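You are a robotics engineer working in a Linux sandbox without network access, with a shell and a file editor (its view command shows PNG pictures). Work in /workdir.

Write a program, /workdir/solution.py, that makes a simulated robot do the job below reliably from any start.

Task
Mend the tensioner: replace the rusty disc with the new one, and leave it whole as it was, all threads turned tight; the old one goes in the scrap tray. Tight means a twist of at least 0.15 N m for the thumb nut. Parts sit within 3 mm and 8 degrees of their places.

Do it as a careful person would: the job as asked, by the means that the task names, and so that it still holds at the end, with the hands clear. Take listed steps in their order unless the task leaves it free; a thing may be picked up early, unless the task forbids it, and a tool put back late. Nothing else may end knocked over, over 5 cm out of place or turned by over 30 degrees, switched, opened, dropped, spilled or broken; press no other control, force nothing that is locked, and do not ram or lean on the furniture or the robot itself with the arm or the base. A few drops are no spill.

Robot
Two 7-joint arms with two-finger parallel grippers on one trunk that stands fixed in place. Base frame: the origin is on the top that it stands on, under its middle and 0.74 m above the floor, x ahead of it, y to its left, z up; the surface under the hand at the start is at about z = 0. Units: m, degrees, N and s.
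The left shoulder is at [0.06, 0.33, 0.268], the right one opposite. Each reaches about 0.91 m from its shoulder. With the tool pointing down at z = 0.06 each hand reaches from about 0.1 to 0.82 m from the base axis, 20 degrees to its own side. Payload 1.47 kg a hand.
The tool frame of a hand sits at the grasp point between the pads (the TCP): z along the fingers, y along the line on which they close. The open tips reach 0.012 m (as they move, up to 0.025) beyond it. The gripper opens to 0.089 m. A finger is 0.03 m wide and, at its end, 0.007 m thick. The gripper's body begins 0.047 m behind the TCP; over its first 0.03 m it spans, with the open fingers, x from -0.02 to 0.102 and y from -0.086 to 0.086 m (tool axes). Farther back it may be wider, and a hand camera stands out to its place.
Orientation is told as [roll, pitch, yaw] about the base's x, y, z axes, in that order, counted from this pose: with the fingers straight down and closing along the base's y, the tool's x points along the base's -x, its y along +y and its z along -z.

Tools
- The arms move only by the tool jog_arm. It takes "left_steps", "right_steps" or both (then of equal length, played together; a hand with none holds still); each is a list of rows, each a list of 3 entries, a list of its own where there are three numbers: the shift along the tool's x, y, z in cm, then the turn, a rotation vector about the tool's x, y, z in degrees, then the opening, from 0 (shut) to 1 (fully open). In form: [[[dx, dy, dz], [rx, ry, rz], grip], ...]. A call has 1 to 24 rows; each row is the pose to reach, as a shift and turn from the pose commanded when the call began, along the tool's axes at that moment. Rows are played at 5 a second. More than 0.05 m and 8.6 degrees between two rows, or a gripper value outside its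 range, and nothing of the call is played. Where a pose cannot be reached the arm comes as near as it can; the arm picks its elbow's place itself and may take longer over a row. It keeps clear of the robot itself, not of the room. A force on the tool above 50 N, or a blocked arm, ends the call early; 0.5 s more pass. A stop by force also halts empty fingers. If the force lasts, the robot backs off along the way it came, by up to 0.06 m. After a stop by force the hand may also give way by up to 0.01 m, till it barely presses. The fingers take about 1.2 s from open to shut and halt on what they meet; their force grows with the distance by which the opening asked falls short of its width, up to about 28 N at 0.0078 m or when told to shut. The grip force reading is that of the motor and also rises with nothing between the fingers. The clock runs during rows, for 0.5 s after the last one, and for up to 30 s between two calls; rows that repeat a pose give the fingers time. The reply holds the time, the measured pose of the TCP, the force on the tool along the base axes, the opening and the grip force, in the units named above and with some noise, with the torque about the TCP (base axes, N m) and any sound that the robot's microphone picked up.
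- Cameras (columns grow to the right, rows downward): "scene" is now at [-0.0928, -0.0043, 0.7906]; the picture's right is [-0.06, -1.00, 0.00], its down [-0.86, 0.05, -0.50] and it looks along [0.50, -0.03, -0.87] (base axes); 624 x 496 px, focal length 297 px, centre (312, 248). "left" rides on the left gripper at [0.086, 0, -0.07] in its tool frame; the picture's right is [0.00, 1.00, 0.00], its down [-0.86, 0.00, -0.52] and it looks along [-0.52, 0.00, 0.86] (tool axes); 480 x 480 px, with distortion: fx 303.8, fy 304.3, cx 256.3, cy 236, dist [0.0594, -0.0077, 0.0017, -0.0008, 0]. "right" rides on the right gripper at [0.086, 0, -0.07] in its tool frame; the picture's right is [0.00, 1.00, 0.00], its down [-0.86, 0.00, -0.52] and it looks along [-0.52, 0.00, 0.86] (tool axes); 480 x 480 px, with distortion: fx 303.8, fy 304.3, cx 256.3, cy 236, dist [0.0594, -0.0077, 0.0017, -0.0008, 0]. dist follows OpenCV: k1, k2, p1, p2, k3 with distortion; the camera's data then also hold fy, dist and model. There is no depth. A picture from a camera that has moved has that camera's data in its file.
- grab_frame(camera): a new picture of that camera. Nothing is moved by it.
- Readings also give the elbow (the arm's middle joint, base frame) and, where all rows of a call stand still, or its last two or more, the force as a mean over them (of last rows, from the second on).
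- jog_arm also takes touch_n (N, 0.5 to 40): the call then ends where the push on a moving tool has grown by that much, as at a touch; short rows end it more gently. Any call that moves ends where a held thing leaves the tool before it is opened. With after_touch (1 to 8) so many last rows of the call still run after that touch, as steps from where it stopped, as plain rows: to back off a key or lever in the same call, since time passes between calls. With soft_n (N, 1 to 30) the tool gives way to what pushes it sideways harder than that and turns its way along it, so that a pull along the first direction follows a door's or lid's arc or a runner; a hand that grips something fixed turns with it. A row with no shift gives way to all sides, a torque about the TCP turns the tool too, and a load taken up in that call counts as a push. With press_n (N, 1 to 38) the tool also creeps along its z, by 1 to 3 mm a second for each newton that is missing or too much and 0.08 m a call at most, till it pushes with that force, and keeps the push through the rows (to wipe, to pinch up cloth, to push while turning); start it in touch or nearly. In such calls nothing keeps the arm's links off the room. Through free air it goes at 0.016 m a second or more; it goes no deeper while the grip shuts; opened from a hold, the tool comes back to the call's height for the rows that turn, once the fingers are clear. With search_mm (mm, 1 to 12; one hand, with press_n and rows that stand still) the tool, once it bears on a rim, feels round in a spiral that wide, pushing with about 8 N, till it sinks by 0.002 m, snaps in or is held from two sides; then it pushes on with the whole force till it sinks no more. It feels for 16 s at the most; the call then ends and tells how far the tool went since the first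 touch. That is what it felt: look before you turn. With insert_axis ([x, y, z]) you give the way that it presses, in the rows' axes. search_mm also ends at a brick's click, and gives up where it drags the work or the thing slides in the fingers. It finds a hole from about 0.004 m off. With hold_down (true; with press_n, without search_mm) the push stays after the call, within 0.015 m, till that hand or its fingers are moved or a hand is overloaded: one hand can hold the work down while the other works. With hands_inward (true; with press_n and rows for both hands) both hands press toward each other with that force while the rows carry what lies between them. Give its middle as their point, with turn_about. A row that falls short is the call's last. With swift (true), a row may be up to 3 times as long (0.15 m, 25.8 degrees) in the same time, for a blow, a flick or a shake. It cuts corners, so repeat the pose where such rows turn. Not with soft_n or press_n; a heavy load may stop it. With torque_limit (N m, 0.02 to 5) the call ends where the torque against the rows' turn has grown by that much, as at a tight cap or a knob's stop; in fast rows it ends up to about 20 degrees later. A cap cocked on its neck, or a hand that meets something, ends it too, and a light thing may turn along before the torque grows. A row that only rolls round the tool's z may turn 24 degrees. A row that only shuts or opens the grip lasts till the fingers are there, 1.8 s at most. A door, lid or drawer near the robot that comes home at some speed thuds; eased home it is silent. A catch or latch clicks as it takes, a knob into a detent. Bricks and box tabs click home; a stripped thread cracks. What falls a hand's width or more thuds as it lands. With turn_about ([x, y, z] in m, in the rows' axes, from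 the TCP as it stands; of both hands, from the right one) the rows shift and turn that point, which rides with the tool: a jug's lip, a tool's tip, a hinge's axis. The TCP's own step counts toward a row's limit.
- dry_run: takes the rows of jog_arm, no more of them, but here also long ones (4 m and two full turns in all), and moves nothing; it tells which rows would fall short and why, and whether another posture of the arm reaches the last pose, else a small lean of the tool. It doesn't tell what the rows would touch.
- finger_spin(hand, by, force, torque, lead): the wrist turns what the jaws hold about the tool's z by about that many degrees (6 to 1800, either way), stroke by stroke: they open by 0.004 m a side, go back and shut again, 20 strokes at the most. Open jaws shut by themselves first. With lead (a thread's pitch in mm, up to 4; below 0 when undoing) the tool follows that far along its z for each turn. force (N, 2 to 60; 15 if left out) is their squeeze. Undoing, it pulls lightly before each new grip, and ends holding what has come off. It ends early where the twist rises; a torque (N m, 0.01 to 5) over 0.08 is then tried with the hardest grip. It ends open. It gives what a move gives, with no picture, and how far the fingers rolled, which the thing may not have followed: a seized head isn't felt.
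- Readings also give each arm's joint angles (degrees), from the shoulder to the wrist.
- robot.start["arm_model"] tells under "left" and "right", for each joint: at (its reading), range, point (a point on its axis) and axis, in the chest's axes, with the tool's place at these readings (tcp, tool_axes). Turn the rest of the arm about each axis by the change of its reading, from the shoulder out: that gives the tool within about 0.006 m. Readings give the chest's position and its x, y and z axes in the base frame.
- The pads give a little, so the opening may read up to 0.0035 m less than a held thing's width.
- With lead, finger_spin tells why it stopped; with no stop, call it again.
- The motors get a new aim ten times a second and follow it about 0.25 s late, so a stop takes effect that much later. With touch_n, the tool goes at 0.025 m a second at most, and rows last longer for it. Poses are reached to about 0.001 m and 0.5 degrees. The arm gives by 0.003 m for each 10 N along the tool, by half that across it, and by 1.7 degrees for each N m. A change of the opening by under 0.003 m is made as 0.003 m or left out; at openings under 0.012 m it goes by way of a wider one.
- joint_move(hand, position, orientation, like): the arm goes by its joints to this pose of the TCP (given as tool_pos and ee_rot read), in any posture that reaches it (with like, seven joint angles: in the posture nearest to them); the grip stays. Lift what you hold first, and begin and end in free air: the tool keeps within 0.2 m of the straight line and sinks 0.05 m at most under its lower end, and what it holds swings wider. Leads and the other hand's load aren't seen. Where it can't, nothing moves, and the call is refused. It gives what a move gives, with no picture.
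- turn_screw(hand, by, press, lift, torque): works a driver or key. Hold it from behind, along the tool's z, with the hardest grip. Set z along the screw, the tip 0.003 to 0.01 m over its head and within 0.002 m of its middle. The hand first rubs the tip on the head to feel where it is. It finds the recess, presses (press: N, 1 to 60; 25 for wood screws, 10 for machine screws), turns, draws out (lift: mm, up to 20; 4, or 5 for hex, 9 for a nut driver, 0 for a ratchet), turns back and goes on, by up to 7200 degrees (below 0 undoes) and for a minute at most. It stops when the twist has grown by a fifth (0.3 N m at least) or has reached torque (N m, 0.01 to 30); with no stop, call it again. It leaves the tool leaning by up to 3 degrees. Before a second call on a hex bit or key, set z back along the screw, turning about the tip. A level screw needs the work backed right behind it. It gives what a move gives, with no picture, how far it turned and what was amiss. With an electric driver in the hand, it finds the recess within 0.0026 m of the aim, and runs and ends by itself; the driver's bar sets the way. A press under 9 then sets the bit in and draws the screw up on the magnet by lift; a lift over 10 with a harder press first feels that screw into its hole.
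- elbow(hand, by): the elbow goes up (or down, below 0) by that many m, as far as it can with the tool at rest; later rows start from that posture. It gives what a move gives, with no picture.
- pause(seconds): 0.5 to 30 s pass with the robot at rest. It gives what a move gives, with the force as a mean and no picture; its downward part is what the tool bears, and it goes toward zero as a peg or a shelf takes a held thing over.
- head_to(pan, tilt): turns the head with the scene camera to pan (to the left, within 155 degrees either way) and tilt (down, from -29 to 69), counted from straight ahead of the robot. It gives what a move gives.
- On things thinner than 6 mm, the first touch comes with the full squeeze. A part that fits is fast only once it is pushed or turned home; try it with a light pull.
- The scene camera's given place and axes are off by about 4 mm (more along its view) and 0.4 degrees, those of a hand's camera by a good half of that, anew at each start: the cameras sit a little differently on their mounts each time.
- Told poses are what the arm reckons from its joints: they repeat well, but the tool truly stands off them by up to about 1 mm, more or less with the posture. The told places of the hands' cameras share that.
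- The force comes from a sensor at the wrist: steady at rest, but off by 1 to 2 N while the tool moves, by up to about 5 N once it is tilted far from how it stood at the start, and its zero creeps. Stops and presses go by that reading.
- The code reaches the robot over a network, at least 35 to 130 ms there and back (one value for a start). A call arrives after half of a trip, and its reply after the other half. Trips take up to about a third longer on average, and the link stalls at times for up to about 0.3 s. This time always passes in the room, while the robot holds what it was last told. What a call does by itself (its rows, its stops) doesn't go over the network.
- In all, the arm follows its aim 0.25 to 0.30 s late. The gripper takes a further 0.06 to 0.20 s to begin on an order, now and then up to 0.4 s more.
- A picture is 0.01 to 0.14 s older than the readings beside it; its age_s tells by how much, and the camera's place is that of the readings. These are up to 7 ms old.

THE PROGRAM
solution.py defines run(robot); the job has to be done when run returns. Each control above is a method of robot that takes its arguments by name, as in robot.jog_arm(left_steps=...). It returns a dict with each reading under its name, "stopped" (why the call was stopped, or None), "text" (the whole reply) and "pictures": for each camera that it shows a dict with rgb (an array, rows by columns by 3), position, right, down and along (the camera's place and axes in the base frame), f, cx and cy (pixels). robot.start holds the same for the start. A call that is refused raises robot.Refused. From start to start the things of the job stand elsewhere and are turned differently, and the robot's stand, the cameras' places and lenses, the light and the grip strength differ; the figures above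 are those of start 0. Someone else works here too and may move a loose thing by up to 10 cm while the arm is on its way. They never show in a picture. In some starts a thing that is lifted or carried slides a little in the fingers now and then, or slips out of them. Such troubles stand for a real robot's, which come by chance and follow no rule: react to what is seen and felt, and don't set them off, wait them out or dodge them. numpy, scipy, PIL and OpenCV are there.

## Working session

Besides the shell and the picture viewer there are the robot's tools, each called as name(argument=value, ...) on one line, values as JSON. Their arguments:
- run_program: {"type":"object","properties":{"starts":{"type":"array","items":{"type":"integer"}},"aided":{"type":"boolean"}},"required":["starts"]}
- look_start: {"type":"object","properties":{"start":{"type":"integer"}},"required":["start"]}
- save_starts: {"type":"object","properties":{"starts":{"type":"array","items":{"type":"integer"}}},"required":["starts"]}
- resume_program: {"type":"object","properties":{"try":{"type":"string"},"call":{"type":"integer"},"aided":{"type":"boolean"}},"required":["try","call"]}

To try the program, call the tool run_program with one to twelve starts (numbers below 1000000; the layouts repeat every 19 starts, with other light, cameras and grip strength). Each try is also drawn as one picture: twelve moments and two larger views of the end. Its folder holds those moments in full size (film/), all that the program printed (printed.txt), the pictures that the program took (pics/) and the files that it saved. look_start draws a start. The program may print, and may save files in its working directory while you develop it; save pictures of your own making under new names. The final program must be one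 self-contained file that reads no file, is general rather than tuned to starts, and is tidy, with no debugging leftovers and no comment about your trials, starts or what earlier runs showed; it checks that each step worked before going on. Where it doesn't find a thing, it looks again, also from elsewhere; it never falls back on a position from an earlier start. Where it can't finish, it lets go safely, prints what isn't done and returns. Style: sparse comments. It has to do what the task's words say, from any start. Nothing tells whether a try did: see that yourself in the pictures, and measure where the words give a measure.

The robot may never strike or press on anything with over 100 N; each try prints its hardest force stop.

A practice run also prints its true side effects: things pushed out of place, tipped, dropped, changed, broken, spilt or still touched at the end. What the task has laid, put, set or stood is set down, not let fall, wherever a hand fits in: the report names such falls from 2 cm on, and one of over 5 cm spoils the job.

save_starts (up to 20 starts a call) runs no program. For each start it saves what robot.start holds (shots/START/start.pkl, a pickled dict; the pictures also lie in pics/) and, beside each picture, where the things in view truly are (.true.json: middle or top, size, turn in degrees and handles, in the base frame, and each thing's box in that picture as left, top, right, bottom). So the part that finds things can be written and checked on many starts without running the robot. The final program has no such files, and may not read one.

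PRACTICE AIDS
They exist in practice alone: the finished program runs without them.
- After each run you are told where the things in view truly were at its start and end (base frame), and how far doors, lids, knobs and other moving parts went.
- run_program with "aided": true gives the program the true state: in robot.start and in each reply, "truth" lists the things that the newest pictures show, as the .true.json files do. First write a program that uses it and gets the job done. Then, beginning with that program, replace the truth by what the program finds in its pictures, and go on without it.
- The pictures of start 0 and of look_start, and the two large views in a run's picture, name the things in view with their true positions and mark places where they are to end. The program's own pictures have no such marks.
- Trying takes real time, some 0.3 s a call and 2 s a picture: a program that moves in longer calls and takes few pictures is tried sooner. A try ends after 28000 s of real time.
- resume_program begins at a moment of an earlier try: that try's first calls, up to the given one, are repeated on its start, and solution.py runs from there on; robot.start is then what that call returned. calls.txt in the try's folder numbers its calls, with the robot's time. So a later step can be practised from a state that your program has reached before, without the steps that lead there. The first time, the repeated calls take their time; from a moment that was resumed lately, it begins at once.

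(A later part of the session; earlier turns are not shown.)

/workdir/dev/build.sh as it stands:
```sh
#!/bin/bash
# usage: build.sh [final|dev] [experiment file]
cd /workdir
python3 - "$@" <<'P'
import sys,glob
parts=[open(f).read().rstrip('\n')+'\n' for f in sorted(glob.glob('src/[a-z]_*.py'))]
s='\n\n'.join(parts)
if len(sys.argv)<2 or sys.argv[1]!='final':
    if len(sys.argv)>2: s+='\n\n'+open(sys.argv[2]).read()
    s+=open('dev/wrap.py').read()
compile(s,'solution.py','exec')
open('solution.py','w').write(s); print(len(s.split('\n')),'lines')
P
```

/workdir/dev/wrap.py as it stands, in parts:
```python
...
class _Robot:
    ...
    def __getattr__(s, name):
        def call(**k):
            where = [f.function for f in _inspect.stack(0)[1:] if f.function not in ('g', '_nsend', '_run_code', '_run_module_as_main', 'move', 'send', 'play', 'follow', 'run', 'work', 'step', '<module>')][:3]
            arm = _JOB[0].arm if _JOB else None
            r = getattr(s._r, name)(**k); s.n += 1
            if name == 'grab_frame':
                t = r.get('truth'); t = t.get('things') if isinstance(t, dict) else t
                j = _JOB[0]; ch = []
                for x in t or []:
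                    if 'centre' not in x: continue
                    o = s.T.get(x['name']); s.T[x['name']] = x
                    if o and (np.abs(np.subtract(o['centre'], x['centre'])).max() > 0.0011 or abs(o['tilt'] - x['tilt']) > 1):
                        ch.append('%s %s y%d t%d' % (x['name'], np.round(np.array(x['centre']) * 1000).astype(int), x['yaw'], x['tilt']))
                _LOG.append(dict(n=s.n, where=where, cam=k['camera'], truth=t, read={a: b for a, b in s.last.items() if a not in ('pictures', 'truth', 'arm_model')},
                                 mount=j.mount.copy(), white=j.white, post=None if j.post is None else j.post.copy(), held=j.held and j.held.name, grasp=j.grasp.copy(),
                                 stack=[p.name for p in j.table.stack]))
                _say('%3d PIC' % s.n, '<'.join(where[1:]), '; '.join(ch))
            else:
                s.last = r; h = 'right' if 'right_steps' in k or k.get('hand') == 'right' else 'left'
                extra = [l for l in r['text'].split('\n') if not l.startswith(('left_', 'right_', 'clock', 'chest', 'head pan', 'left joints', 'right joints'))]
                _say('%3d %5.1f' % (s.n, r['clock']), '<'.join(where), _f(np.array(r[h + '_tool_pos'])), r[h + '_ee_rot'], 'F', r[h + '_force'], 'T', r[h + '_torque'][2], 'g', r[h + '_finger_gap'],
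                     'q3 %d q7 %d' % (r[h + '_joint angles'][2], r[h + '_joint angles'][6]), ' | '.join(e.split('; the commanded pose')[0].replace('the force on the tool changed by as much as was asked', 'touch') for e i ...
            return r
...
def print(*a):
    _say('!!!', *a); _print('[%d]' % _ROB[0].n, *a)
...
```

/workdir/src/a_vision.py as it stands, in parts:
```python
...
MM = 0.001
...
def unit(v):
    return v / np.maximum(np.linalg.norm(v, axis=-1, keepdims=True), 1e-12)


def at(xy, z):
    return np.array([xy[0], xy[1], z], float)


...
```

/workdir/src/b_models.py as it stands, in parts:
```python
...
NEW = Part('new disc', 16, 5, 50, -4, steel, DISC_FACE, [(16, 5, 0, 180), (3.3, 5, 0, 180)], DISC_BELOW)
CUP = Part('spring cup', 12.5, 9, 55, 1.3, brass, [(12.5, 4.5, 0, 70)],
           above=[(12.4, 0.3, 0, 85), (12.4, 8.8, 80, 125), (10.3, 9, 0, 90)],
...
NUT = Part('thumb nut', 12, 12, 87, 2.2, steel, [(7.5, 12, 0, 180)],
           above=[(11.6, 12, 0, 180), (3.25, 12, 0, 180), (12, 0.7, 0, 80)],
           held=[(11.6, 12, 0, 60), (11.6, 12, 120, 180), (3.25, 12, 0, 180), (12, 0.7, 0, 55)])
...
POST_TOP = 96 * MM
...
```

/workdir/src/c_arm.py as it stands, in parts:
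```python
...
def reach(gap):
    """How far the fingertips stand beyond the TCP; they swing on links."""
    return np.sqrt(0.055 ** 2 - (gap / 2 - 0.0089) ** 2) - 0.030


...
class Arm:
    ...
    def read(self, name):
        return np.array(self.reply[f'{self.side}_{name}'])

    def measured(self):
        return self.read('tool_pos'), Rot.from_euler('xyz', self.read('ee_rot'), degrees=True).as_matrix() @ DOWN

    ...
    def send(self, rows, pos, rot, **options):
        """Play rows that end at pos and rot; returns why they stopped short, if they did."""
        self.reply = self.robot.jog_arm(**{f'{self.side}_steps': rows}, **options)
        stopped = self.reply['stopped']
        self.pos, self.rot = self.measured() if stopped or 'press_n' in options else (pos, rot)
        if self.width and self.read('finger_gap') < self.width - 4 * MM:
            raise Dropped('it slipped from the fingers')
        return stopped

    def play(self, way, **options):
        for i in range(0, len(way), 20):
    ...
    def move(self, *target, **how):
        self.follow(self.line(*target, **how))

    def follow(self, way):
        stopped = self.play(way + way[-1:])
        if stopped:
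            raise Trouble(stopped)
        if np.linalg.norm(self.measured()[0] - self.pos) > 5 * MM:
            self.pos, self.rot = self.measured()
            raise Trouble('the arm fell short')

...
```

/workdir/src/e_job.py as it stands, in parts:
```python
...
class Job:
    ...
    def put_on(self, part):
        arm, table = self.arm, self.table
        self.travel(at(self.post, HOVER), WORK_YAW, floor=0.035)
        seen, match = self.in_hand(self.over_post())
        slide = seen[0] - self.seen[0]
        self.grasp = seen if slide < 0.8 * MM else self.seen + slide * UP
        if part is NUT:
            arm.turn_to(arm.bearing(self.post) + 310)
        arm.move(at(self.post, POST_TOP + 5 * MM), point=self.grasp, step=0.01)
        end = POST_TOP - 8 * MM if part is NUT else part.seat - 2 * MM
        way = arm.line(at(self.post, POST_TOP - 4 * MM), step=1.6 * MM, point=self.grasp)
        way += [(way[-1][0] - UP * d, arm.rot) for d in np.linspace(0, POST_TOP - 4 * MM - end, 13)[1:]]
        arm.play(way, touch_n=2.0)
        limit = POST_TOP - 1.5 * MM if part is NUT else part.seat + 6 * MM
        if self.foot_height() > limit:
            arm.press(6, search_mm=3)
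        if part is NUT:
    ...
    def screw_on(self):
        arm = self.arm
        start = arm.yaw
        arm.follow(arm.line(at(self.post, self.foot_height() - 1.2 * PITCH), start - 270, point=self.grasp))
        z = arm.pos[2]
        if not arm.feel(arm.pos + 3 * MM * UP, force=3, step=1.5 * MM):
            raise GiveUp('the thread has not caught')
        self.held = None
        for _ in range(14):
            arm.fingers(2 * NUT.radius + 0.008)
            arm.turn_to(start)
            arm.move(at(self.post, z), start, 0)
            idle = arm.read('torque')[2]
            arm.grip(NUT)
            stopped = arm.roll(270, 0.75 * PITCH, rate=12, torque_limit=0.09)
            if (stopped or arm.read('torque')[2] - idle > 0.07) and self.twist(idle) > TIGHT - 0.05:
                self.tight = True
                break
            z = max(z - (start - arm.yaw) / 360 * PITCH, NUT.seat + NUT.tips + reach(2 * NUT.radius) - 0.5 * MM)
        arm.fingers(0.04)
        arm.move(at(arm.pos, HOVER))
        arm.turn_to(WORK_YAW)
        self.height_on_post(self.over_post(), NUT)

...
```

```bash
cd /workdir && cat > dev/ends.py <<'P'
import sys,glob,pickle,numpy as np
for d in sorted(sum([glob.glob(f'/workdir/runs/{r}_start*') for r in sys.argv[1:]],[]),key=lambda s:(s.split('/')[-1][:3],int(s.split('start')[1]))):
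    L=pickle.load(open(d+'/log.pkl','rb'))
    first,last={}, {}
    for e in L:
        for x in e['truth'] or []:
            if 'centre' in x: first.setdefault(x['name'],x); last[x['name']]=x
    if not first: continue
    out=[]
    for n in first:
        if any(k in n for k in('block','ring','tensioner','holder','tray')):
            a,b=first[n],last[n]
            out.append('%s d%s y%+.0f'%(n[-6:],np.round((np.array(b['centre'])-a['centre'])*1000,1),(b['yaw']-a['yaw']+180)%360-180))
    print(d.split('/')[-1],'; '.join(out))
P
python3 dev/ends.py 007 009; for s in 1 5 6 10 11 13 14; do echo == $s; grep -E "press<|twist \(\)" runs/009_start$s/trace.txt | cut -c1-50,120-260; done
```

```text
007_start2  block d[0. 0. 0.] y+0; ng cup d[0. 0. 0.] y+2; r ring d[1. 1. 0.] y+0; p tray d[0. 0. 0.] y+0; holder d[0. 0. 0.] y+0; eaflet d[0. 0. 0.] y+0; spring d[ 1. -2.  0.] y+8
007_start9  block d[0. 0. 0.] y-1; ng cup d[-1.  0.  0.] y+0; r ring d[-1.  0.  0.] y-1; eaflet d[0. 0. 0.] y+0; holder d[-1.  0.  0.] y+0; p tray d[0. 0. 0.] y+0; spring d[ 0. -1.  0.] y+0
009_start1  block d[3. 1. 0.] y+2; r ring d[3. 1. 0.] y+2; holder d[0. 0. 0.] y+0; p tray d[0. 0. 0.] y+0; eaflet d[0. 0. 0.] y+0; ng cup d[2. 1. 0.] y-1; spring d[2. 2. 0.] y+0
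009_start5  block d[-2.  3.  0.] y+0; ng cup d[-2.  3.  0.] y+5; r ring d[-1.  2.  0.] y+2; eaflet d[0. 0. 0.] y+0; p tray d[0. 0. 0.] y+0; holder d[0. 0. 0.] y+0; spring d[-1.  2.  0.] y+1
009_start6  block d[0. 1. 0.] y-1; r ring d[0. 0. 0.] y+0; eaflet d[0. 0. 0.] y+0; holder d[0. 0. 0.] y+0; p tray d[0. 0. 0.] y+0; ng cup d[0. 1. 0.] y+0; spring d[0. 0. 0.] y+0
009_start8  block d[ 0. -1.  0.] y+3; r ring d[ 0. -1.  0.] y-62; eaflet d[0. 0. 0.] y+0; holder d[0. 0. 0.] y+0; p tray d[0. 0. 0.] y+0; ng cup d[ 0. -1.  0.] y-11; spring d[ 0. -1.  0.] y+1
009_start10  block d[2. 1. 0.] y+0; r ring d[1. 0. 0.] y+0; eaflet d[0. 0. 0.] y+0; p tray d[0. 0. 0.] y+0; holder d[0. 0. 0.] y+0; ng cup d[2. 1. 0.] y+0; spring d[2. 0. 0.] y+2
009_start11  block d[1. 2. 0.] y-3; ng cup d[2. 2. 0.] y+1; r ring d[1. 2. 0.] y-2; eaflet d[0. 0. 0.] y+0; holder d[0. 0. 0.] y+0; p tray d[0. 0. 0.] y+0; spring d[0. 0. 0.] y+2
009_start13  block d[2. 3. 0.] y-1; ng cup d[3. 3. 0.] y-2; r ring d[3. 3. 0.] y-2; holder d[0. 0. 0.] y+0; eaflet d[0. 0. 0.] y+0; p tray d[0. 0. 0.] y+0; spring d[2. 1. 0.] y+1
009_start14  block d[0. 0. 0.] y+0; ng cup d[0. 0. 0.] y+0; spring d[0. 0. 0.] y+3; r ring d[0. 0. 0.] y+3; eaflet d[0. 0. 0.] y+0; p tray d[0. 0. 0.] y+0; holder d[0. 0. 0.] y+0
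== 1
143 228.1 press<put_on [179.6  44.1  81.3] [-0.1, tool went since the first touch: [-0.0015, -0.0001, 0.0] | stopped in row 4 (left hand): it sank and bears again, or is held from two sides
177 281.4 press<put_on [179.2  43.5 119.7] [-0.8, ft tool went since the first touch: [-0.0009, -0.0018, -0.0028] | stopped in row 4 (left hand): it sank and bears again, or is held from two 
      = twist () 0.29
== 5
140 234.9 press<put_on [311.4  59.   81.2] [0.3, 0ol went since the first touch: [-0.0016, 0.0017, 0.0001] | stopped in row 4 (left hand): it sank and bears again, or is held from two sides
159 260.9 press<put_on [311.   58.7 103.7] [-0.1, ool went since the first touch: [-0.001, -0.0008, -0.0175] | stopped in row 4 (left hand): it sank and bears again, or is held from two sides
177 291.1 press<put_on [311.7  59.3 119.6] [0.3, -t tool went since the first touch: [-0.0011, 0.0002, -0.0026] | stopped in row 4 (left hand): it sank and bears again, or is held from two si
      = twist () 0.25
== 6
141 220.0 press<put_on [304.1  65.6  81.2] [0.0, 0l went since the first touch: [-0.0008, 0.0007, -0.0398] | stopped in row 4 (left hand): it sank and bears again, or is held from two sides
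174 270.1 press<put_on [303.   64.1 119.5] [-0.4,  tool went since the first touch: [-0.0016, -0.0012, -0.0028] | stopped in row 4 (left hand): it sank and bears again, or is held from two si
      = twist () 0.31
== 10
174 273.3 press<put_on [299.9  52.8 120.3] [-0.6, t tool went since the first touch: [-0.0006, -0.0001, -0.0022] | stopped in row 4 (left hand): it sank and bears again, or is held from two s
      = twist () 0.25
== 11
125 206.9 press<put_on [264.9  69.8  71.4] [0.8, 0ool went since the first touch: [-0.0008, 0.0, 0.0001] | stopped in row 4 (left hand): it sank and bears again, or is held from two sides
142 235.9 press<put_on [264.3  69.6  80.5] [0.6, 0ol went since the first touch: [-0.0008, -0.0011, -0.0003] | stopped in row 4 (left hand): it sank and bears again, or is held from two sides
159 263.7 press<put_on [264.3  69.9 103.6] [0.0, 0l went since the first touch: [-0.0011, -0.0007, 0.0] | stopped in row 4 (left hand): it sank and bears again, or is held from two sides
177 290.2 press<put_on [264.2  70.6 119.9] [0.6, 0tool went since the first touch: [-0.0004, -0.0001, 0.0] | stopped in row 4 (left hand): it sank and bears again, or is held from two sides
      = twist () 0.28
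== 13
175 287.6 press<put_on [223.4 124.3 120. ] [-0.1, t tool went since the first touch: [-0.0018, -0.0019, -0.0027] | stopped in row 4 (left hand): it sank and bears again, or is held from two s
      = twist () 0.26
== 14
151 244.5 press<put_on [373.1  83.7 103.5] [0.2, -ool went since the first touch: [-0.0014, -0.0005, 0.0] | stopped in row 4 (left hand): it sank and bears again, or is held from two sides
169 284.8 press<put_on [374.4  83.9 120.2] [-0.2, t tool went since the first touch: [0.0002, -0.0004, -0.0002]
      = twist () 0.36
```

```bash
cd /workdir && for s in 1 5 6 10 11 13 14; do echo == $s; grep -E "PIC|in_hand|foot_height" runs/009_start$s/trace.txt | grep -vE "calibrate|PIC look_from<survey $|take_off $|PIC pick_up $" | sed -e 's/PIC //; s/over_post<//; s/      = //; s/ ()//; s/tension //g; s/thumb //; s/number //; s/spring cup/cup/' | cut -c1-110 | tr '\n' '|' | sed 's/  */ /g'; echo; done | cut -c1-2200
```

```text
== 1
 64 park nut [198 153 56] y-47 t1| 69 set_down<park nut [198 153 6] y-47 t0| 78 park ring [201 -66 55] y-75 t0| 83 set_down<park ring [201 -66 5] y-75 t0| 92 park cup [255 148 54] y-75 t0; spring [255 148 62] y-75 t0| 97 set_down<park cup [256 147 5] y-75 t0; spring [255 148 13] y-75 t0|106 scrap rusty disc [296 -36 113] y-75 t0|112 set_down<scrap rusty disc [300 -32 7] y-76 t0|in_hand ([-0.2 0.3 20.2], 0.8798)|124 put_on new disc [180 45 117] y-59 t0|in_hand ([-0.6 0.7 20.2], 0.8453)|foot_height 0.0516|foot_height 0.0516|130 put_on new disc [179 44 53] y-57 t0|in_hand ([ 0.7 0.5 26.3], 0.7198)|140 put_on cup [179 45 113] y-78 t0; spring [179 45 122] y-76 t0|in_hand ([ 0.8 0.5 26.3], 0.8058)|foot_height 0.0946|foot_height 0.05499|147 put_on cup [179 44 60] y-78 t0; spring [178 44 68] y-77 t0|in_hand ([-0.1 0.7 25.7], 0.8264)|157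 put_on ring [180 45 114] y-76 t0|in_hand ([-0.3 0.6 25.7], 0.8522)|foot_height 0.0778|foot_height 0.0778|163 put_on ring [180 44 83] y-76 t0|in_hand ([ 0.7 0.5 26.9], 0.8799)|173 put_on nut [179 46 114] y-47 t0|in_hand ([ 0.1 0.7 26.9], 0.8031)|foot_height 0.0955|foot_height 0.09279|223 screw_on tensioner block [182 45 48] y-73 t0; new disc [182 45 52] y-55 t0; cup [181 45 59] y-76 t0;|225 screw_on |
== 5
 64 park nut [225 59 56] y-63 t0| 69 set_down<park nut [224 58 6] y-63 t0| 78 park ring [400 -27 55] y-92 t0| 83 set_down<park ring [400 -27 5] y-92 t0| 92 park cup [229 116 54] y-93 t0; spring [229 116 63] y-93 t0| 97 set_down<park cup [229 115 5] y-87 t0; spring [229 116 13] y-91 t0|106 scrap rusty disc [247 -84 113] y-93 t0|112 set_down<scrap rusty disc [248 -82 7] y-112 t0|in_hand ([-0.1 -0.3 20.5], 0.8532)|122 put_on new disc [314 57 117] y-84 t0|in_hand ([ 0.8 -0.2 20.5], 0.7411)|foot_height 0.05007|foot_height 0.05007|127 put_on new disc [314 58 53] y-85 t0|in_hand ([-0.6 -0. 26.1], 0.7018)|137 put_on cup [314 58 113] y-86 t0; spring [314 58 122] y-91 t0|in_hand ([ 0. -0.2 26.1], 0.7053)|foot_height 0.0943|foot_height 0.0551|144 put_on tensioner block [312 59 48] y-92 t0; new disc [312 59 53] y-85 t0; cup [312 60 60] y-87 t0; s|146 put_on |in_hand ([-0.2 -0.2 25.9], 0.8414)|156 put_on ring [313 60 113] y-92 t0|in_hand ([-0.4 -0.4 25.9], 0.9117)|foot_height 0.0954|foot_height 0.0778|163 put_on ring [312 59 83] y-92 t0|in_hand ([-0. -0.5 27.1], 0.8894)|173 put_on nut [312 60 114] y-62 t0|in_hand ([-0.7 -0.6 27.1], 0.818)|foot_height 0.0952|foot_height 0.0925|224 screw_on nut [311 60 93] y180 t0|
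== 6
 64 park nut [226 111 55] y-92 t0| 69 set_down<park nut [226 111 6] y-92 t0| 78 park ring [203 55 54] y-112 t0| 83 set_down<park ring [203 55 5] y-113 t0| 92 park cup [409 35 54] y-112 t0; spring [409 35 62] y-112 t0| 97 set_down<park cup [409 35 5] y-112 t0; spring [409 35 13] y-112 t0|106 scrap rusty disc [249 -82 113] y-112 t0|112 set_down<scrap rusty disc [249 -82 7] y-133 t0|in_hand ([ 0.6 0. 20.2], 0.9033)|122 put_on new disc [303 65 117] y-127 t0|in_hand ([ 0.2 -0. 20.2], 0.8009)|foot_height 0.051|foot_height 0.051|128 put_on new disc [304 65 53] y-127 t0|in_hand ([ 0.3 0.1 26.2], 0.7619)|138 put_on cup [303 65 113] y-112 t0; spring [303 65 121] y-112 t0|in_hand ([ 0.4 0.3 26.2], 0.7042)|foot_height 0.0949|foot_height 0.055|144 put_on cup [303 65 60] y-112 t0; spring [303 65 68] y-112 t0|in_hand ([-0. -0.2 25.3], 0.8145)|154 put_on ring [304 65 114] y-113 t0|in_hand ([-0.1 0.2 25.3], 0.943)|foot_height 0.0778|foot_height 0.0778|160 put_on ring [304 65 83] y-113 t0|in_hand ([ 0.5 0. 27. ], 0.8849)|170 put_on nut [303 66 113] y-92 t0|in_hand ([ 0.1 0. 27. ], 0.7267)|foot_height 0.0955|foot_height 0.0925|221 screw_on nut [303 66 93] y144 t0|
== 10
 64 park nut [218 18 55] y-48 t0| 69 set_down<park nut [219 17 6] y-48 t0| 78 park ring [186 74 55] y-63 t0| 83 set_down<park ring [186 74 5] y-63 t0| 92 park cup [352 -48 54] y-63 t0; spring [352 -48 62] y-63 t0| 97 set_down<park cup [353 -48 5] y-63 t0; spring [353 -48 13] y-63 t0|106 scrap rusty disc [248 -86 113] y-63 t0|112 set_down<scrap rusty disc [249 -82 7] y-83 t0|in_hand ([-0.4 -0. 20.2], 0.8732)|122 put_on new disc [299 53 117] y-61 t0|in_hand ([-0. -0.2 20.2], 0.7757)|foot_height 0.0516|foot_height 0.0516|128 put_on new disc [299 53 53] y-59 t0|in_hand ([ 0.5 0.2 26.1], 0.6466)|138 put_on cup [299 53 113]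 y-62 t0; spring [299 53 122] y-62 t0|in_hand ([ 0.3 0.1 26.1], 0.7229)|foot_height 0.0548|foot_height 0.0548|144 put_on cup [300 53 60] y-62 t0; spring [300 53 68] y-62 t0|in_hand ([ 0. 0.2 25.5], 0.8439)|154 put_on ring [301 53 113] y-63 t0|in_hand ([-0.3 -0. 25.5], 0.9319)|foot_height 0.0784|foot_height 0.0784|160 put_on ring [300 53 83] y-63 t0|in_hand ([-0.3 0.2 27.3], 0.8514)|170 put_on nut [300 53 113] y-47 t0|in_hand ([-0.3 0.3 27.3], 0.7633)|foot_height 0.0955|foot_height 0.093|219 screw_on nut [300 54 93] y-169 t0|
== 11
 64 park nut [176 29 55] y-47 t0| 69 set_down<park nut [176 29 6] y-47 t0| 78 park ring [366 -2 55] y-57 t0| 83 set_down<park ring [366 -3 5] y-57 t0| 92 park cup [171 91 54] y-58 t0; spring [171 92 63] y-58 t0| 97 set_down<park cup [172 91 5] y-58 t0; spring [171 91 13] y-58 t0|106 scrap rusty disc [196 -84 113] y-55 t1|112 set_down<scrap rusty disc [197 -82 7] y-75 t0|in_hand ([ 0.3 0.7 20.4], 0.8864)|122 put_on new disc [265 70 117] y-100 t0|in_hand ([ 0.2 0.2 20.4], 0.7802)|foot_height 0.0947|foot_height 0.05101|129 put_on new disc [264 70 53] y-107 t0|in_hand ([-0.4 0.1 25.6], 0.7667)|139 put_on cup [266 72 113] y-58 t0; spring [266 72 122] y-58 t0|in_hand ([-0.2 0.4 25.6], 0.7567)|foot_height 0.0948|foot_height 0.05491|146 put_on cup [265 70 60] y-57 t0; spring [264 70 68] y-57 t0|in_hand ([ 0.1 0.3 25.9], 0.867)|156 put_on ring [265 72 113] y-57 t0|in_hand ([-0.3 0.2 25.9], 0.9245)|foot_height 0.0943|foot_height 0.0777|163 put_on ring [264 70 83] y-57 t0|in_hand ([-0. 0.4 27.1], 0.8794)|173 put_on nut [265 72 114] y-47 t0|in_hand ([ 0.3 0.3 27.1], 0.7318)|foot_height 0.0946|foot_height 0.0928|223 screw_on new disc [266 72 52] y-108 t0; cup [266 72 59] y-58 t0; ring [265 72 82] y-61 t0; nut [265 |
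== 13
 64 park tensioner block [224 125 48] y-147 t0; ring [224 125 83] y-147 t0; nut [301 47 56] y-137 t0; rust| 69 set_down<park nut [301 47 6] y-138 t0| 72 take_off cup [224 126 60] y-147 t0| 80 park ring [339 92 54] y-147 t0| 85 set_down<park ring [339 91 5] y-147 t0| 88 take_off spring [224 126 68] y-147 t0| 94 park cup [342 154 54] y-147 t0; spring [342 154 63] y-147 t0| 99 set_down<park cup [342 154 5] y-147 t0; spring [342 154 13] y-147 t0|108 scrap rusty disc [199 -35 112] y-146 t0|114 set_down<scrap rusty disc [199 -33 7] y-166 t0|in_hand ([-1. -0.4 21. ], 0.9048)|124 put_on new disc [225 126 117] y-102 t0|in_hand ([-1.1 -0.4 21. ], 0.7755)|foot_height 0.0504|foot_height 0.0504|130 put_on new disc [224 126 53] y-102 t0|in_hand ([ 0.2 -0.2 26.5], 0.674)|140 put_on cup [224 126 113] y-147 t0; spring [224 126 122] y-147 t0|in_hand ([-0.1 -0.2 26.5], 0.6504)|foot_height 0.0547|foot_height 0.0547|145 put_on cup [224 125 60] y-147 t0; spring [224 126 68] y-147 t0|in_hand ([-0.3 -0.2 25.2], 0.8826)|155 put_on ring [225 126 114] y-146 t0|in_hand ([-0.7 -0.3 25.2], 0.9075)|foot_height 0.0779|foot_height 0.0779|161 put_on ring [224 125 83] y-146 t0|in_hand ([ 0.1 -0.1 27.1], 0.8595)|171 put_on nut [224 126 113] y-138 t0|in_hand ([ 0.1 -0.2 27.1], 0.6898)|foot_height 0.0956|foot_height 0.0929|221 screw_on tensioner block [224 128 48] y-150 t0; new disc [225 128 52] y-106 t0; cup [225 128 59] y-150 |223 screw_on |
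== 14
 58 park nut [285 122 56] y-4 t0| 63 set_down<park nut [285 122 6] y-4 t0| 72 park ring [336 -16 54] y-125 t0| 77 set_down<park ring [336 -16 5] y-125 t0| 86 park cup [277 35 55] y-124 t0; spring [277 35 63] y-124 t0| 91 set_down<park cup [275 40 5] y-124 t0; spring [276 40 13] y-124 t0|100 scrap rusty disc [249 -84 113] y-124 t0|106 set_down<scrap rusty disc [248 -81 7] y-144 t0|in_hand ([ 0.1 0.3 20.6], 0.8742)|116 put_on new disc [374 85 116] y-97 t0|in_hand ([-0. 0.3 20.6], 0.7388)|foot_height 0.0512|foot_height 0.0512|122 put_on new disc [374 84 53] y-97 t0|in_hand ([-0.6 0.4 25.8], 0.654)|132 put_on cup [374 85 114] y-124 t0; spring [374 85 122] y-124 t0|in_hand ([-0. 0.5 25.8], 0.6932)|foot_height 0.0549|foot_height 0.0549|138 put_on cup [374 84 60] y-124 t0; spring [374 84 68] y-124 t0|in_hand ([-0.6 -0.2 25.4], 0.8035)|148 put_on ring [374 85 114] y-124 t0|in_hand ([-0.3 0.5 25.4], 0.8893)|foot_height 0.0947|foot_height 0.07811|155 put_on ring [373 84 83] y-124 t0|in_hand ([ 0.1 0.4 27.5], 0.8858)|165 put_on nut [374 85 113] y5 t0|in_hand ([ 0.6 0.2 27.5], 0.7705)|foot_height 0.095|foot_height 0.0927|219 screw_on nut [374 84 93] y-121 t0|
```

```bash
cd /workdir && python3 - <<'P'
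import re
s=open('src/c_arm.py').read()
s=s.replace('''        stopped = self.reply['stopped']
        self.pos, self.rot = self.measured() if stopped or 'press_n' in options else (pos, rot)
''','''        stopped = self.reply['stopped']
        if stopped and "on the row's line" in self.reply['text']:
            way = unit(pos - self.pos)
            self.pos = self.pos + way * (way @ (self.measured()[0] - self.pos))
        else:
            self.pos, self.rot = self.measured() if stopped or 'press_n' in options else (pos, rot)
''')
s=s.replace('''    def follow(self, way):
''','''    def aim(self, *target, **how):
        """Move, then take out what the arm has missed the pose by."""
        self.move(*target, **how)
        for _ in range(2):
            if np.linalg.norm((self.measured()[0] - self.pos)[:2]) > 0.4 * MM:
                want, self.pos = self.pos, self.measured()[0]
                self.follow([(want, self.rot)])

    def follow(self, way):
''')
open('src/c_arm.py','w').write(s)
s=open('src/e_job.py').read()
s=s.replace("arm.move(at(self.post, POST_TOP + 5 * MM), point=self.grasp, step=0.01)","arm.aim(at(self.post, POST_TOP + 3 * MM), point=self.grasp, step=0.01)")
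s=s.replace("arm.move(at(self.post, z), start, 0)","arm.aim(at(self.post, z), start, 0)")
s=s.replace("NUT.seat + NUT.tips + reach(2 * NUT.radius) - 0.5 * MM)","NUT.seat + NUT.tips + reach(2 * NUT.radius) + MM)")
open('src/e_job.py','w').write(s)
s=open('dev/wrap.py').read()
s=s.replace("e.split('; the commanded pose')[0].replace('the force on the tool changed by as much as was asked', 'touch')","e.replace('the force on the tool changed by as much as was asked', 'touch').replace('the commanded pose is now the measured one','=meas').replace(\"the commanded pose now lies on the row's line, as far along as the tool got\",'=line').replace(' (left hand)','').replace('it sank and bears again, or is held from two sides','sank').replace('the left tool went since the first touch','went')")
open('dev/wrap.py','w').write(s)
P
dev/build.sh dev
```

```text
1072 lines
```

run_program(starts=[15,16,17,18,19,20,21,22,23,24,25,26], aided=true)

```text
start 15: the program ran to its end; ended at 422 s after 246 calls; force stops 0; side effects: none; picture: runs/010_start15/film.png
truly, at the start (base frame, m): tensioner block middle [0.313, 0.125, 0.048], turned -112.0 degrees; new disc middle [0.415, -0.009, 0.019], turned -61.0 degrees; spring cup middle [0.313, 0.125, 0.059], turned -112.0 degrees; number ring middle [0.313, 0.125, 0.082], turned -112.0 degrees; thumb nut middle [0.313, 0.125, 0.093], turned -112.0 degrees; rusty disc middle [0.313, 0.125, 0.053], turned -112.0 degrees; scrap tray top [0.298, -0.033, 0.004], turned -90.0 degrees; short frame clamp middle [0.438, 0.412, 0.007], turned -102.0 degrees; patchwork strip middle [0.453, 0.587, 0.027], turned -90.0 degrees; long frame clamp middle [0.298, 0.412, 0.007], turned -2.0 degrees; spare disc holder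 middle [0.415, -0.009, 0.013], turned -61.0 degrees; border frame middle [0.313, 0.587, 0.018], turned -90.0 degrees; scrap tray middle [0.298, -0.033, 0.009], turned -90.0 degrees; parts board middle [0.358, 0.257, 0.013], turned 0.0 degrees; tensioner leaflet middle [0.599, 0.143, 0.133], turned -88.0 degrees
truly, at the end (base frame, m): tensioner block middle [0.315, 0.124, 0.048], turned -115.0 degrees; new disc middle [0.315, 0.124, 0.052], turned -60.0 degrees; spring cup middle [0.315, 0.124, 0.059], turned -121.0 degrees; number ring middle [0.315, 0.124, 0.082], turned -116.0 degrees; thumb nut middle [0.315, 0.124, 0.093], turned 154.0 degrees; rusty disc middle [0.299, -0.032, 0.007], turned -134.0 degrees; scrap tray top [0.298, -0.033, 0.004], turned -90.0 degrees; scrap tray middle [0.298, -0.033, 0.009], turned -90.0 degrees; spare disc holder middle [0.415, -0.009, 0.013], turned -61.0 degrees; tensioner leaflet middle [0.599, 0.143, 0.133], turned -88.0 degrees; parts board middle [0.358, 0.257, 0.013], turned 0.0 degrees
[104] T: Dropped it slipped from the fingers
[104] trouble: it slipped from the fingers
END 422.2 True tight True scrapped True

start 16: the program ran to its end; ended at 388 s after 227 calls; force stops 0; side effects: none; picture: runs/010_start16/film.png
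truly, at the start (base frame, m): tensioner block middle [0.352, 0.051, 0.048], turned -64.0 degrees; new disc middle [0.373, -0.117, 0.019], turned -90.0 degrees; spring cup middle [0.352, 0.051, 0.059], turned -64.0 degrees; number ring middle [0.352, 0.051, 0.082], turned -64.0 degrees; thumb nut middle [0.352, 0.051, 0.093], turned -64.0 degrees; rusty disc middle [0.352, 0.051, 0.053], turned -64.0 degrees; scrap tray top [0.248, -0.083, 0.004], turned -90.0 degrees; tensioner leaflet middle [0.545, 0.106, 0.133], turned -93.0 degrees; spare disc holder middle [0.373, -0.117, 0.013], turned -90.0 degrees; parts board middle [0.308, 0.207, 0.013], turned 0.0 degrees; scrap tray middle [0.248, -0.083, 0.009], turned -90.0 degrees; short frame clamp middle [0.388, 0.362, 0.007], turned -102.0 degrees; long frame clamp middle [0.248, 0.362, 0.007], turned -2.0 degrees
truly, at the end (base frame, m): tensioner block middle [0.352, 0.051, 0.048], turned -64.0 degrees; new disc middle [0.352, 0.051, 0.052], turned -88.0 degrees; spring cup middle [0.352, 0.051, 0.059], turned -64.0 degrees; number ring middle [0.352, 0.051, 0.082], turned -64.0 degrees; thumb nut middle [0.352, 0.051, 0.093], turned -166.0 degrees; rusty disc middle [0.248, -0.082, 0.007], turned -83.0 degrees; scrap tray top [0.248, -0.083, 0.004], turned -90.0 degrees; tensioner leaflet middle [0.545, 0.106, 0.133], turned -93.0 degrees; scrap tray middle [0.248, -0.083, 0.009], turned -90.0 degrees; spare disc holder middle [0.373, -0.117, 0.013], turned -90.0 degrees; parts board middle [0.308, 0.207, 0.013], turned 0.0 degrees
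END 388.3 True tight True scrapped True

start 17: the program ran to its end; ended at 413 s after 240 calls; force stops 1, the hardest at 50 N; side effects: none; picture: runs/010_start17/film.png
truly, at the start (base frame, m): tensioner block middle [0.352, 0.06, 0.048], turned -47.0 degrees; new disc middle [0.382, -0.112, 0.019], turned -65.0 degrees; spring cup middle [0.352, 0.06, 0.059], turned -47.0 degrees; tension spring middle [0.352, 0.06, 0.068], turned -47.0 degrees; number ring middle [0.352, 0.06, 0.082], turned -47.0 degrees; thumb nut middle [0.352, 0.06, 0.093], turned -47.0 degrees; rusty disc middle [0.352, 0.06, 0.053], turned -47.0 degrees; scrap tray top [0.248, -0.083, 0.004], turned -90.0 degrees; tensioner leaflet middle [0.555, 0.16, 0.133], turned -91.0 degrees; short frame clamp middle [0.388, 0.362, 0.007], turned -102.0 degrees; parts board middle [0.308, 0.207, 0.013], turned 0.0 degrees; spare disc holder middle [0.382, -0.112, 0.013], turned -65.0 degrees; long frame clamp middle [0.248, 0.362, 0.007], turned -2.0 degrees; scrap tray middle [0.248, -0.083, 0.009], turned -90.0 degrees; patchwork strip middle [0.403, 0.537, 0.027], turned -90.0 degrees; border frame middle [0.263, 0.537, 0.018], turned -90.0 degrees
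truly, at the end (base frame, m): tensioner block middle [0.352, 0.06, 0.048], turned -47.0 degrees; new disc middle [0.353, 0.061, 0.052], turned -65.0 degrees; spring cup middle [0.352, 0.061, 0.059], turned -48.0 degrees; number ring middle [0.352, 0.06, 0.082], turned -51.0 degrees; thumb nut middle [0.352, 0.06, 0.093], turned 169.0 degrees; rusty disc middle [0.247, -0.082, 0.007], turned -48.0 degrees; scrap tray top [0.248, -0.083, 0.004], turned -90.0 degrees; scrap tray middle [0.248, -0.083, 0.009], turned -90.0 degrees; spare disc holder middle [0.382, -0.112, 0.013], turned -65.0 degrees; tensioner leaflet middle [0.555, 0.16, 0.133], turned -91.0 degrees; parts board middle [0.308, 0.207, 0.013], turned 0.0 degrees
END 412.9 True tight True scrapped True

start 18: the program ran to its end; ended at 424 s after 238 calls; force stops 0; side effects: none; picture: runs/010_start18/film.png
truly, at the start (base frame, m): tensioner block middle [0.215, 0.118, 0.048], turned -68.0 degrees; new disc middle [0.429, -0.053, 0.019], turned -92.0 degrees; number ring middle [0.215, 0.118, 0.082], turned -67.0 degrees; thumb nut middle [0.215, 0.118, 0.093], turned -68.0 degrees; scrap tray top [0.298, -0.033, 0.004], turned -90.0 degrees; short frame clamp middle [0.438, 0.412, 0.007], turned -102.0 degrees; spare disc holder middle [0.429, -0.053, 0.013], turned -92.0 degrees; patchwork strip middle [0.453, 0.587, 0.027], turned -90.0 degrees; tensioner leaflet middle [0.626, 0.128, 0.133], turned -88.0 degrees; long frame clamp middle [0.298, 0.412, 0.007], turned -2.0 degrees; scrap tray middle [0.298, -0.033, 0.009], turned -90.0 degrees; border frame middle [0.313, 0.587, 0.018], turned -90.0 degrees; parts board middle [0.358, 0.257, 0.013], turned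 0.0 degrees; long frame clamp middle [0.428, 0.762, 0.007], turned 4.0 degrees
truly, at the end (base frame, m): tensioner block middle [0.216, 0.118, 0.048], turned -66.0 degrees; new disc middle [0.217, 0.118, 0.052], turned -90.0 degrees; spring cup middle [0.217, 0.118, 0.059], turned -66.0 degrees; number ring middle [0.216, 0.118, 0.082], turned -67.0 degrees; thumb nut middle [0.216, 0.118, 0.093], turned 170.0 degrees; rusty disc middle [0.298, -0.033, 0.007], turned -67.0 degrees; scrap tray top [0.298, -0.033, 0.004], turned -90.0 degrees; scrap tray middle [0.298, -0.033, 0.009], turned -90.0 degrees; spare disc holder middle [0.429, -0.053, 0.013], turned -92.0 degrees; tensioner leaflet middle [0.626, 0.128, 0.133], turned -88.0 degrees; parts board middle [0.358, 0.257, 0.013], turned 0.0 degrees
END 424.3 True tight True scrapped True

start 19: the program ran to its end; ended at 423 s after 244 calls; force stops 0; side effects: none; picture: runs/010_start19/film.png
truly, at the start (base frame, m): tensioner block middle [0.32, 0.036, 0.048], turned -100.0 degrees; new disc middle [0.422, -0.098, 0.019], turned -79.0 degrees; spring cup middle [0.32, 0.036, 0.059], turned -100.0 degrees; tension spring middle [0.32, 0.036, 0.068], turned -100.0 degrees; number ring middle [0.32, 0.036, 0.082], turned -100.0 degrees; thumb nut middle [0.32, 0.036, 0.093], turned -100.0 degrees; rusty disc middle [0.32, 0.036, 0.053], turned -100.0 degrees; scrap tray top [0.298, -0.133, 0.004], turned -90.0 degrees; tensioner leaflet middle [0.586, -0.079, 0.133], turned -90.0 degrees; parts board middle [0.358, 0.157, 0.013], turned 0.0 degrees; short frame clamp middle [0.438, 0.312, 0.007], turned -102.0 degrees; spare disc holder middle [0.422, -0.098, 0.013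], turned -79.0 degrees; long frame clamp middle [0.298, 0.312, 0.007], turned -2.0 degrees; scrap tray middle [0.298, -0.133, 0.009], turned -90.0 degrees; patchwork strip middle [0.453, 0.487, 0.027], turned -90.0 degrees; border frame middle [0.313, 0.487, 0.018], turned -90.0 degrees
truly, at the end (base frame, m): tensioner block middle [0.321, 0.036, 0.048], turned -100.0 degrees; new disc middle [0.321, 0.036, 0.052], turned -81.0 degrees; spring cup middle [0.321, 0.036, 0.059], turned -100.0 degrees; number ring middle [0.321, 0.036, 0.082], turned -100.0 degrees; thumb nut middle [0.321, 0.036, 0.093], turned -97.0 degrees; rusty disc middle [0.297, -0.132, 0.007], turned -100.0 degrees; scrap tray top [0.298, -0.133, 0.004], turned -90.0 degrees; parts board middle [0.358, 0.157, 0.013], turned 0.0 degrees; spare disc holder middle [0.422, -0.098, 0.013], turned -79.0 degrees; scrap tray middle [0.298, -0.133, 0.009], turned -90.0 degrees; tensioner leaflet middle [0.586, -0.079, 0.133], turned -90.0 degrees; long frame clamp middle [0.298, 0.312, 0.007], turned -2.0 degrees; short frame clamp middle [0.438, 0.312, 0.007], turned -102.0 degrees
END 422.6 True tight True scrapped True

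start 20: the program ran to its end; ended at 383 s after 230 calls; force stops 0; side effects: none; picture: runs/010_start20/film.png
truly, at the start (base frame, m): tensioner block middle [0.179, 0.044, 0.048], turned -75.0 degrees; new disc middle [0.316, 0.081, 0.019], turned -63.0 degrees; number ring middle [0.179, 0.044, 0.082], turned -75.0 degrees; thumb nut middle [0.179, 0.044, 0.093], turned -75.0 degrees; scrap tray top [0.298, -0.033, 0.004], turned -90.0 degrees; tensioner leaflet middle [0.599, 0.138, 0.133], turned -86.0 degrees; parts board middle [0.358, 0.257, 0.013], turned 0.0 degrees; scrap tray middle [0.298, -0.033, 0.009], turned -90.0 degrees; spare disc holder middle [0.316, 0.081, 0.013], turned -63.0 degrees; short frame clamp middle [0.438, 0.412, 0.007], turned -102.0 degrees; long frame clamp middle [0.298, 0.412, 0.007], turned -2.0 degrees
truly, at the end (base frame, m): tensioner block middle [0.179, 0.044, 0.048], turned -75.0 degrees; new disc middle [0.179, 0.044, 0.052], turned -59.0 degrees; spring cup middle [0.179, 0.044, 0.059], turned -77.0 degrees; tension spring middle [0.179, 0.043, 0.068], turned -88.0 degrees; number ring middle [0.179, 0.045, 0.082], turned -76.0 degrees; thumb nut middle [0.179, 0.044, 0.093], turned 171.0 degrees; rusty disc middle [0.298, -0.034, 0.007], turned -96.0 degrees; scrap tray top [0.298, -0.033, 0.004], turned -90.0 degrees; spare disc holder middle [0.316, 0.081, 0.013], turned -63.0 degrees; scrap tray middle [0.298, -0.033, 0.009], turned -90.0 degrees; tensioner leaflet middle [0.599, 0.138, 0.133], turned -86.0 degrees; parts board middle [0.358, 0.257, 0.013], turned 0.0 degrees
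END 383.3 True tight True scrapped True

start 21: the program ran to its end; ended at 389 s after 227 calls; force stops 0; side effects: none; picture: runs/010_start21/film.png
truly, at the start (base frame, m): tensioner block middle [0.396, 0.058, 0.048], turned -61.0 degrees; new disc middle [0.447, -0.103, 0.019], turned -93.0 degrees; spring cup middle [0.395, 0.058, 0.059], turned -61.0 degrees; number ring middle [0.395, 0.058, 0.082], turned -61.0 degrees; thumb nut middle [0.396, 0.058, 0.093], turned -61.0 degrees; rusty disc middle [0.395, 0.058, 0.053], turned -61.0 degrees; scrap tray top [0.298, -0.083, 0.004], turned -90.0 degrees; parts board middle [0.358, 0.207, 0.013], turned 0.0 degrees; scrap tray middle [0.298, -0.083, 0.009], turned -90.0 degrees; spare disc holder middle [0.447, -0.103, 0.013], turned -93.0 degrees; short frame clamp middle [0.438, 0.362, 0.007], turned -102.0 degrees; long frame clamp middle [0.298, 0.362, 0.007], turned -2.0 degrees; tensioner leaflet middle [0.618, 0.008, 0.133], turned -87.0 degrees; patchwork strip middle [0.453, 0.537, 0.027], turned -90.0 degrees
truly, at the end (base frame, m): tensioner block middle [0.395, 0.058, 0.048], turned -61.0 degrees; new disc middle [0.396, 0.058, 0.052], turned -71.0 degrees; spring cup middle [0.395, 0.058, 0.059], turned -56.0 degrees; number ring middle [0.396, 0.059, 0.082], turned -61.0 degrees; thumb nut middle [0.395, 0.058, 0.093], turned -159.0 degrees; rusty disc middle [0.299, -0.082, 0.007], turned -61.0 degrees; scrap tray top [0.298, -0.083, 0.004], turned -90.0 degrees; scrap tray middle [0.298, -0.083, 0.009], turned -90.0 degrees; spare disc holder middle [0.447, -0.102, 0.013], turned -93.0 degrees; tensioner leaflet middle [0.618, 0.008, 0.133], turned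 -87.0 degrees; parts board middle [0.358, 0.207, 0.013], turned 0.0 degrees
END 388.7 True tight True scrapped True

start 22: the program ran to its end; ended at 397 s after 235 calls; force stops 0; side effects: none; picture: runs/010_start22/film.png
truly, at the start (base frame, m): tensioner block middle [0.328, 0.053, 0.048], turned -122.0 degrees; new disc middle [0.368, -0.12, 0.019], turned -80.0 degrees; spring cup middle [0.328, 0.053, 0.059], turned -122.0 degrees; number ring middle [0.328, 0.053, 0.082], turned -122.0 degrees; thumb nut middle [0.328, 0.053, 0.093], turned -122.0 degrees; rusty disc middle [0.328, 0.053, 0.053], turned -122.0 degrees; scrap tray top [0.248, -0.083, 0.004], turned -90.0 degrees; parts board middle [0.308, 0.207, 0.013], turned 0.0 degrees; tensioner leaflet middle [0.566, -0.018, 0.133], turned -87.0 degrees; spare disc holder middle [0.368, -0.12, 0.013], turned -80.0 degrees; short frame clamp middle [0.388, 0.362, 0.007], turned -102.0 degrees; scrap tray middle [0.248, -0.083, 0.009], turned -90.0 degrees; long frame clamp middle [0.248, 0.362, 0.007], turned -2.0 degrees; patchwork strip middle [0.403, 0.537, 0.027], turned -90.0 degrees; border frame middle [0.263, 0.537, 0.018], turned -90.0 degrees
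truly, at the end (base frame, m): tensioner block middle [0.328, 0.053, 0.048], turned -122.0 degrees; new disc middle [0.329, 0.053, 0.052], turned -84.0 degrees; spring cup middle [0.328, 0.053, 0.059], turned -123.0 degrees; number ring middle [0.328, 0.053, 0.082], turned -123.0 degrees; thumb nut middle [0.328, 0.053, 0.093], turned 144.0 degrees; rusty disc middle [0.249, -0.084, 0.007], turned -121.0 degrees; scrap tray top [0.248, -0.083, 0.004], turned -90.0 degrees; tensioner leaflet middle [0.566, -0.018, 0.133], turned -87.0 degrees; scrap tray middle [0.248, -0.083, 0.009], turned -90.0 degrees; spare disc holder middle [0.368, -0.12, 0.013], turned -80.0 degrees; parts board middle [0.308, 0.207, 0.013], turned 0.0 degrees
END 396.5 True tight True scrapped True

start 23: the program ran to its end; ended at 398 s after 237 calls; force stops 0; side effects: none; picture: runs/010_start23/film.png
truly, at the start (base frame, m): tensioner block middle [0.344, 0.1, 0.048], turned -120.0 degrees; new disc middle [0.404, -0.091, 0.019], turned -56.0 degrees; number ring middle [0.344, 0.1, 0.082], turned -120.0 degrees; thumb nut middle [0.344, 0.1, 0.093], turned -120.0 degrees; scrap tray top [0.298, -0.033, 0.004], turned -90.0 degrees; spare disc holder middle [0.404, -0.091, 0.013], turned -56.0 degrees; short frame clamp middle [0.438, 0.412, 0.007], turned -102.0 degrees; scrap tray middle [0.298, -0.033, 0.009], turned -90.0 degrees; parts board middle [0.358, 0.257, 0.013], turned 0.0 degrees; long frame clamp middle [0.298, 0.412, 0.007], turned -2.0 degrees; patchwork strip middle [0.453, 0.587, 0.027], turned -90.0 degrees; tensioner leaflet middle [0.622, 0.139, 0.133], turned -90.0 degrees; border frame middle [0.313, 0.587, 0.018], turned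 -90.0 degrees
truly, at the end (base frame, m): tensioner block middle [0.344, 0.1, 0.048], turned -120.0 degrees; new disc middle [0.343, 0.1, 0.052], turned -55.0 degrees; spring cup middle [0.344, 0.1, 0.059], turned -119.0 degrees; number ring middle [0.343, 0.1, 0.082], turned -119.0 degrees; thumb nut middle [0.344, 0.1, 0.093], turned 163.0 degrees; rusty disc middle [0.297, -0.032, 0.007], turned -120.0 degrees; scrap tray top [0.298, -0.033, 0.004], turned -90.0 degrees; scrap tray middle [0.298, -0.033, 0.009], turned -90.0 degrees; spare disc holder middle [0.404, -0.091, 0.013], turned -56.0 degrees; tensioner leaflet middle [0.622, 0.139, 0.133], turned -90.0 degrees; parts board middle [0.358, 0.257, 0.013], turned 0.0 degrees
END 397.5 True tight True scrapped True

start 24: the program ran to its end; ended at 422 s after 240 calls; force stops 0; side effects: none; picture: runs/010_start24/film.png
truly, at the start (base frame, m): tensioner block middle [0.313, 0.057, 0.048], turned -93.0 degrees; new disc middle [0.358, -0.127, 0.019], turned -84.0 degrees; spring cup middle [0.313, 0.057, 0.059], turned -93.0 degrees; number ring middle [0.313, 0.057, 0.082], turned -93.0 degrees; thumb nut middle [0.313, 0.057, 0.093], turned -93.0 degrees; rusty disc middle [0.313, 0.057, 0.053], turned -93.0 degrees; scrap tray top [0.248, -0.083, 0.004], turned -90.0 degrees; tensioner leaflet middle [0.55, 0.059, 0.133], turned -91.0 degrees; parts board middle [0.308, 0.207, 0.013], turned 0.0 degrees; short frame clamp middle [0.388, 0.362, 0.007], turned -102.0 degrees; spare disc holder middle [0.358, -0.127, 0.013], turned -84.0 degrees; scrap tray middle [0.248, -0.083, 0.009], turned -90.0 degrees; long frame clamp middle [0.248, 0.362, 0.007], turned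 -2.0 degrees; patchwork strip middle [0.403, 0.537, 0.027], turned -90.0 degrees
truly, at the end (base frame, m): tensioner block middle [0.313, 0.058, 0.048], turned -93.0 degrees; new disc middle [0.313, 0.058, 0.052], turned -86.0 degrees; spring cup middle [0.313, 0.057, 0.059], turned -92.0 degrees; tension spring middle [0.313, 0.057, 0.068], turned -89.0 degrees; number ring middle [0.313, 0.058, 0.082], turned -94.0 degrees; thumb nut middle [0.313, 0.058, 0.093], turned 179.0 degrees; rusty disc middle [0.249, -0.083, 0.007], turned -93.0 degrees; scrap tray top [0.248, -0.083, 0.004], turned -90.0 degrees; tensioner leaflet middle [0.55, 0.059, 0.133], turned -91.0 degrees; scrap tray middle [0.248, -0.083, 0.009], turned -90.0 degrees; spare disc holder middle [0.358, -0.127, 0.013], turned -84.0 degrees; parts board middle [0.308, 0.207, 0.013], turned 0.0 degrees
END 421.8 True tight True scrapped True

start 25: the program ran to its end; ended at 287 s after 183 calls; force stops 0; side effects: none; picture: runs/010_start25/film.png
truly, at the start (base frame, m): tensioner block middle [0.303, 0.065, 0.048], turned -112.0 degrees; new disc middle [0.365, -0.103, 0.019], turned -127.0 degrees; spring cup middle [0.303, 0.065, 0.059], turned -112.0 degrees; number ring middle [0.303, 0.065, 0.082], turned -112.0 degrees; thumb nut middle [0.303, 0.065, 0.093], turned -112.0 degrees; rusty disc middle [0.303, 0.065, 0.053], turned -112.0 degrees; scrap tray top [0.248, -0.083, 0.004], turned -90.0 degrees; spare disc holder middle [0.365, -0.103, 0.013], turned -127.0 degrees; tensioner leaflet middle [0.569, -0.027, 0.133], turned -92.0 degrees; short frame clamp middle [0.388, 0.362, 0.007], turned -102.0 degrees; parts board middle [0.308, 0.207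, 0.013], turned 0.0 degrees; scrap tray middle [0.248, -0.083, 0.009], turned -90.0 degrees; long frame clamp middle [0.248, 0.362, 0.007], turned -2.0 degrees; patchwork strip middle [0.403, 0.537, 0.027], turned -90.0 degrees; border frame middle [0.263, 0.537, 0.018], turned -90.0 degrees
truly, at the end (base frame, m): tensioner block middle [0.303, 0.065, 0.048], turned -112.0 degrees; new disc middle [0.304, 0.065, 0.053], turned -127.0 degrees; spring cup middle [0.304, 0.064, 0.06], turned -113.0 degrees; number ring middle [0.302, 0.064, 0.083], turned -113.0 degrees; thumb nut middle [0.259, 0.09, 0.011], turned -100.0 degrees; rusty disc middle [0.247, -0.084, 0.007], turned -113.0 degrees; scrap tray top [0.248, -0.083, 0.004], turned -90.0 degrees; scrap tray middle [0.248, -0.083, 0.009], turned -90.0 degrees; parts board middle [0.308, 0.207, 0.013], turned 0.0 degrees; spare disc holder middle [0.365, -0.103, 0.013], turned -127.0 degrees; tensioner leaflet middle [0.569, -0.027, 0.133], turned -92.0 degrees; long frame clamp middle [0.248, 0.362, 0.007], turned -2.0 degrees
[174] T: Dropped it slipped from the fingers
[174] trouble: it slipped from the fingers
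[183] Not done: the thumb nut is lost
END 286.6 False tight False scrapped True

start 26: the program ran to its end; ended at 412 s after 235 calls; force stops 0; side effects: none; picture: runs/010_start26/film.png
truly, at the start (base frame, m): tensioner block middle [0.313, 0.128, 0.048], turned -56.0 degrees; new disc middle [0.387, -0.003, 0.019], turned -112.0 degrees; number ring middle [0.313, 0.128, 0.082], turned -56.0 degrees; thumb nut middle [0.313, 0.128, 0.093], turned -56.0 degrees; scrap tray top [0.248, -0.033, 0.004], turned -90.0 degrees; short frame clamp middle [0.388, 0.412, 0.007], turned -102.0 degrees; tensioner leaflet middle [0.569, 0.118, 0.133], turned -90.0 degrees; long frame clamp middle [0.248, 0.412, 0.007], turned -2.0 degrees; parts board middle [0.308, 0.257, 0.013], turned 0.0 degrees; spare disc holder middle [0.387, -0.003, 0.013], turned -112.0 degrees; patchwork strip middle [0.403, 0.587, 0.027], turned -90.0 degrees; border frame middle [0.263, 0.587, 0.018], turned -90.0 degrees; scrap tray middle [0.248, -0.033, 0.009], turned -90.0 degrees
truly, at the end (base frame, m): tensioner block middle [0.313, 0.128, 0.048], turned -56.0 degrees; new disc middle [0.313, 0.128, 0.052], turned -114.0 degrees; spring cup middle [0.313, 0.128, 0.059], turned -55.0 degrees; tension spring middle [0.313, 0.128, 0.068], turned -55.0 degrees; number ring middle [0.314, 0.128, 0.082], turned -56.0 degrees; thumb nut middle [0.313, 0.128, 0.093], turned -161.0 degrees; rusty disc middle [0.247, -0.032, 0.007], turned -75.0 degrees; scrap tray top [0.248, -0.033, 0.004], turned -90.0 degrees; spare disc holder middle [0.387, -0.003, 0.013], turned -112.0 degrees; scrap tray middle [0.248, -0.033, 0.009], turned -90.0 degrees; tensioner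 leaflet middle [0.569, 0.118, 0.133], turned -90.0 degrees; parts board middle [0.308, 0.257, 0.013], turned 0.0 degrees
END 411.4 True tight True scrapped True
```

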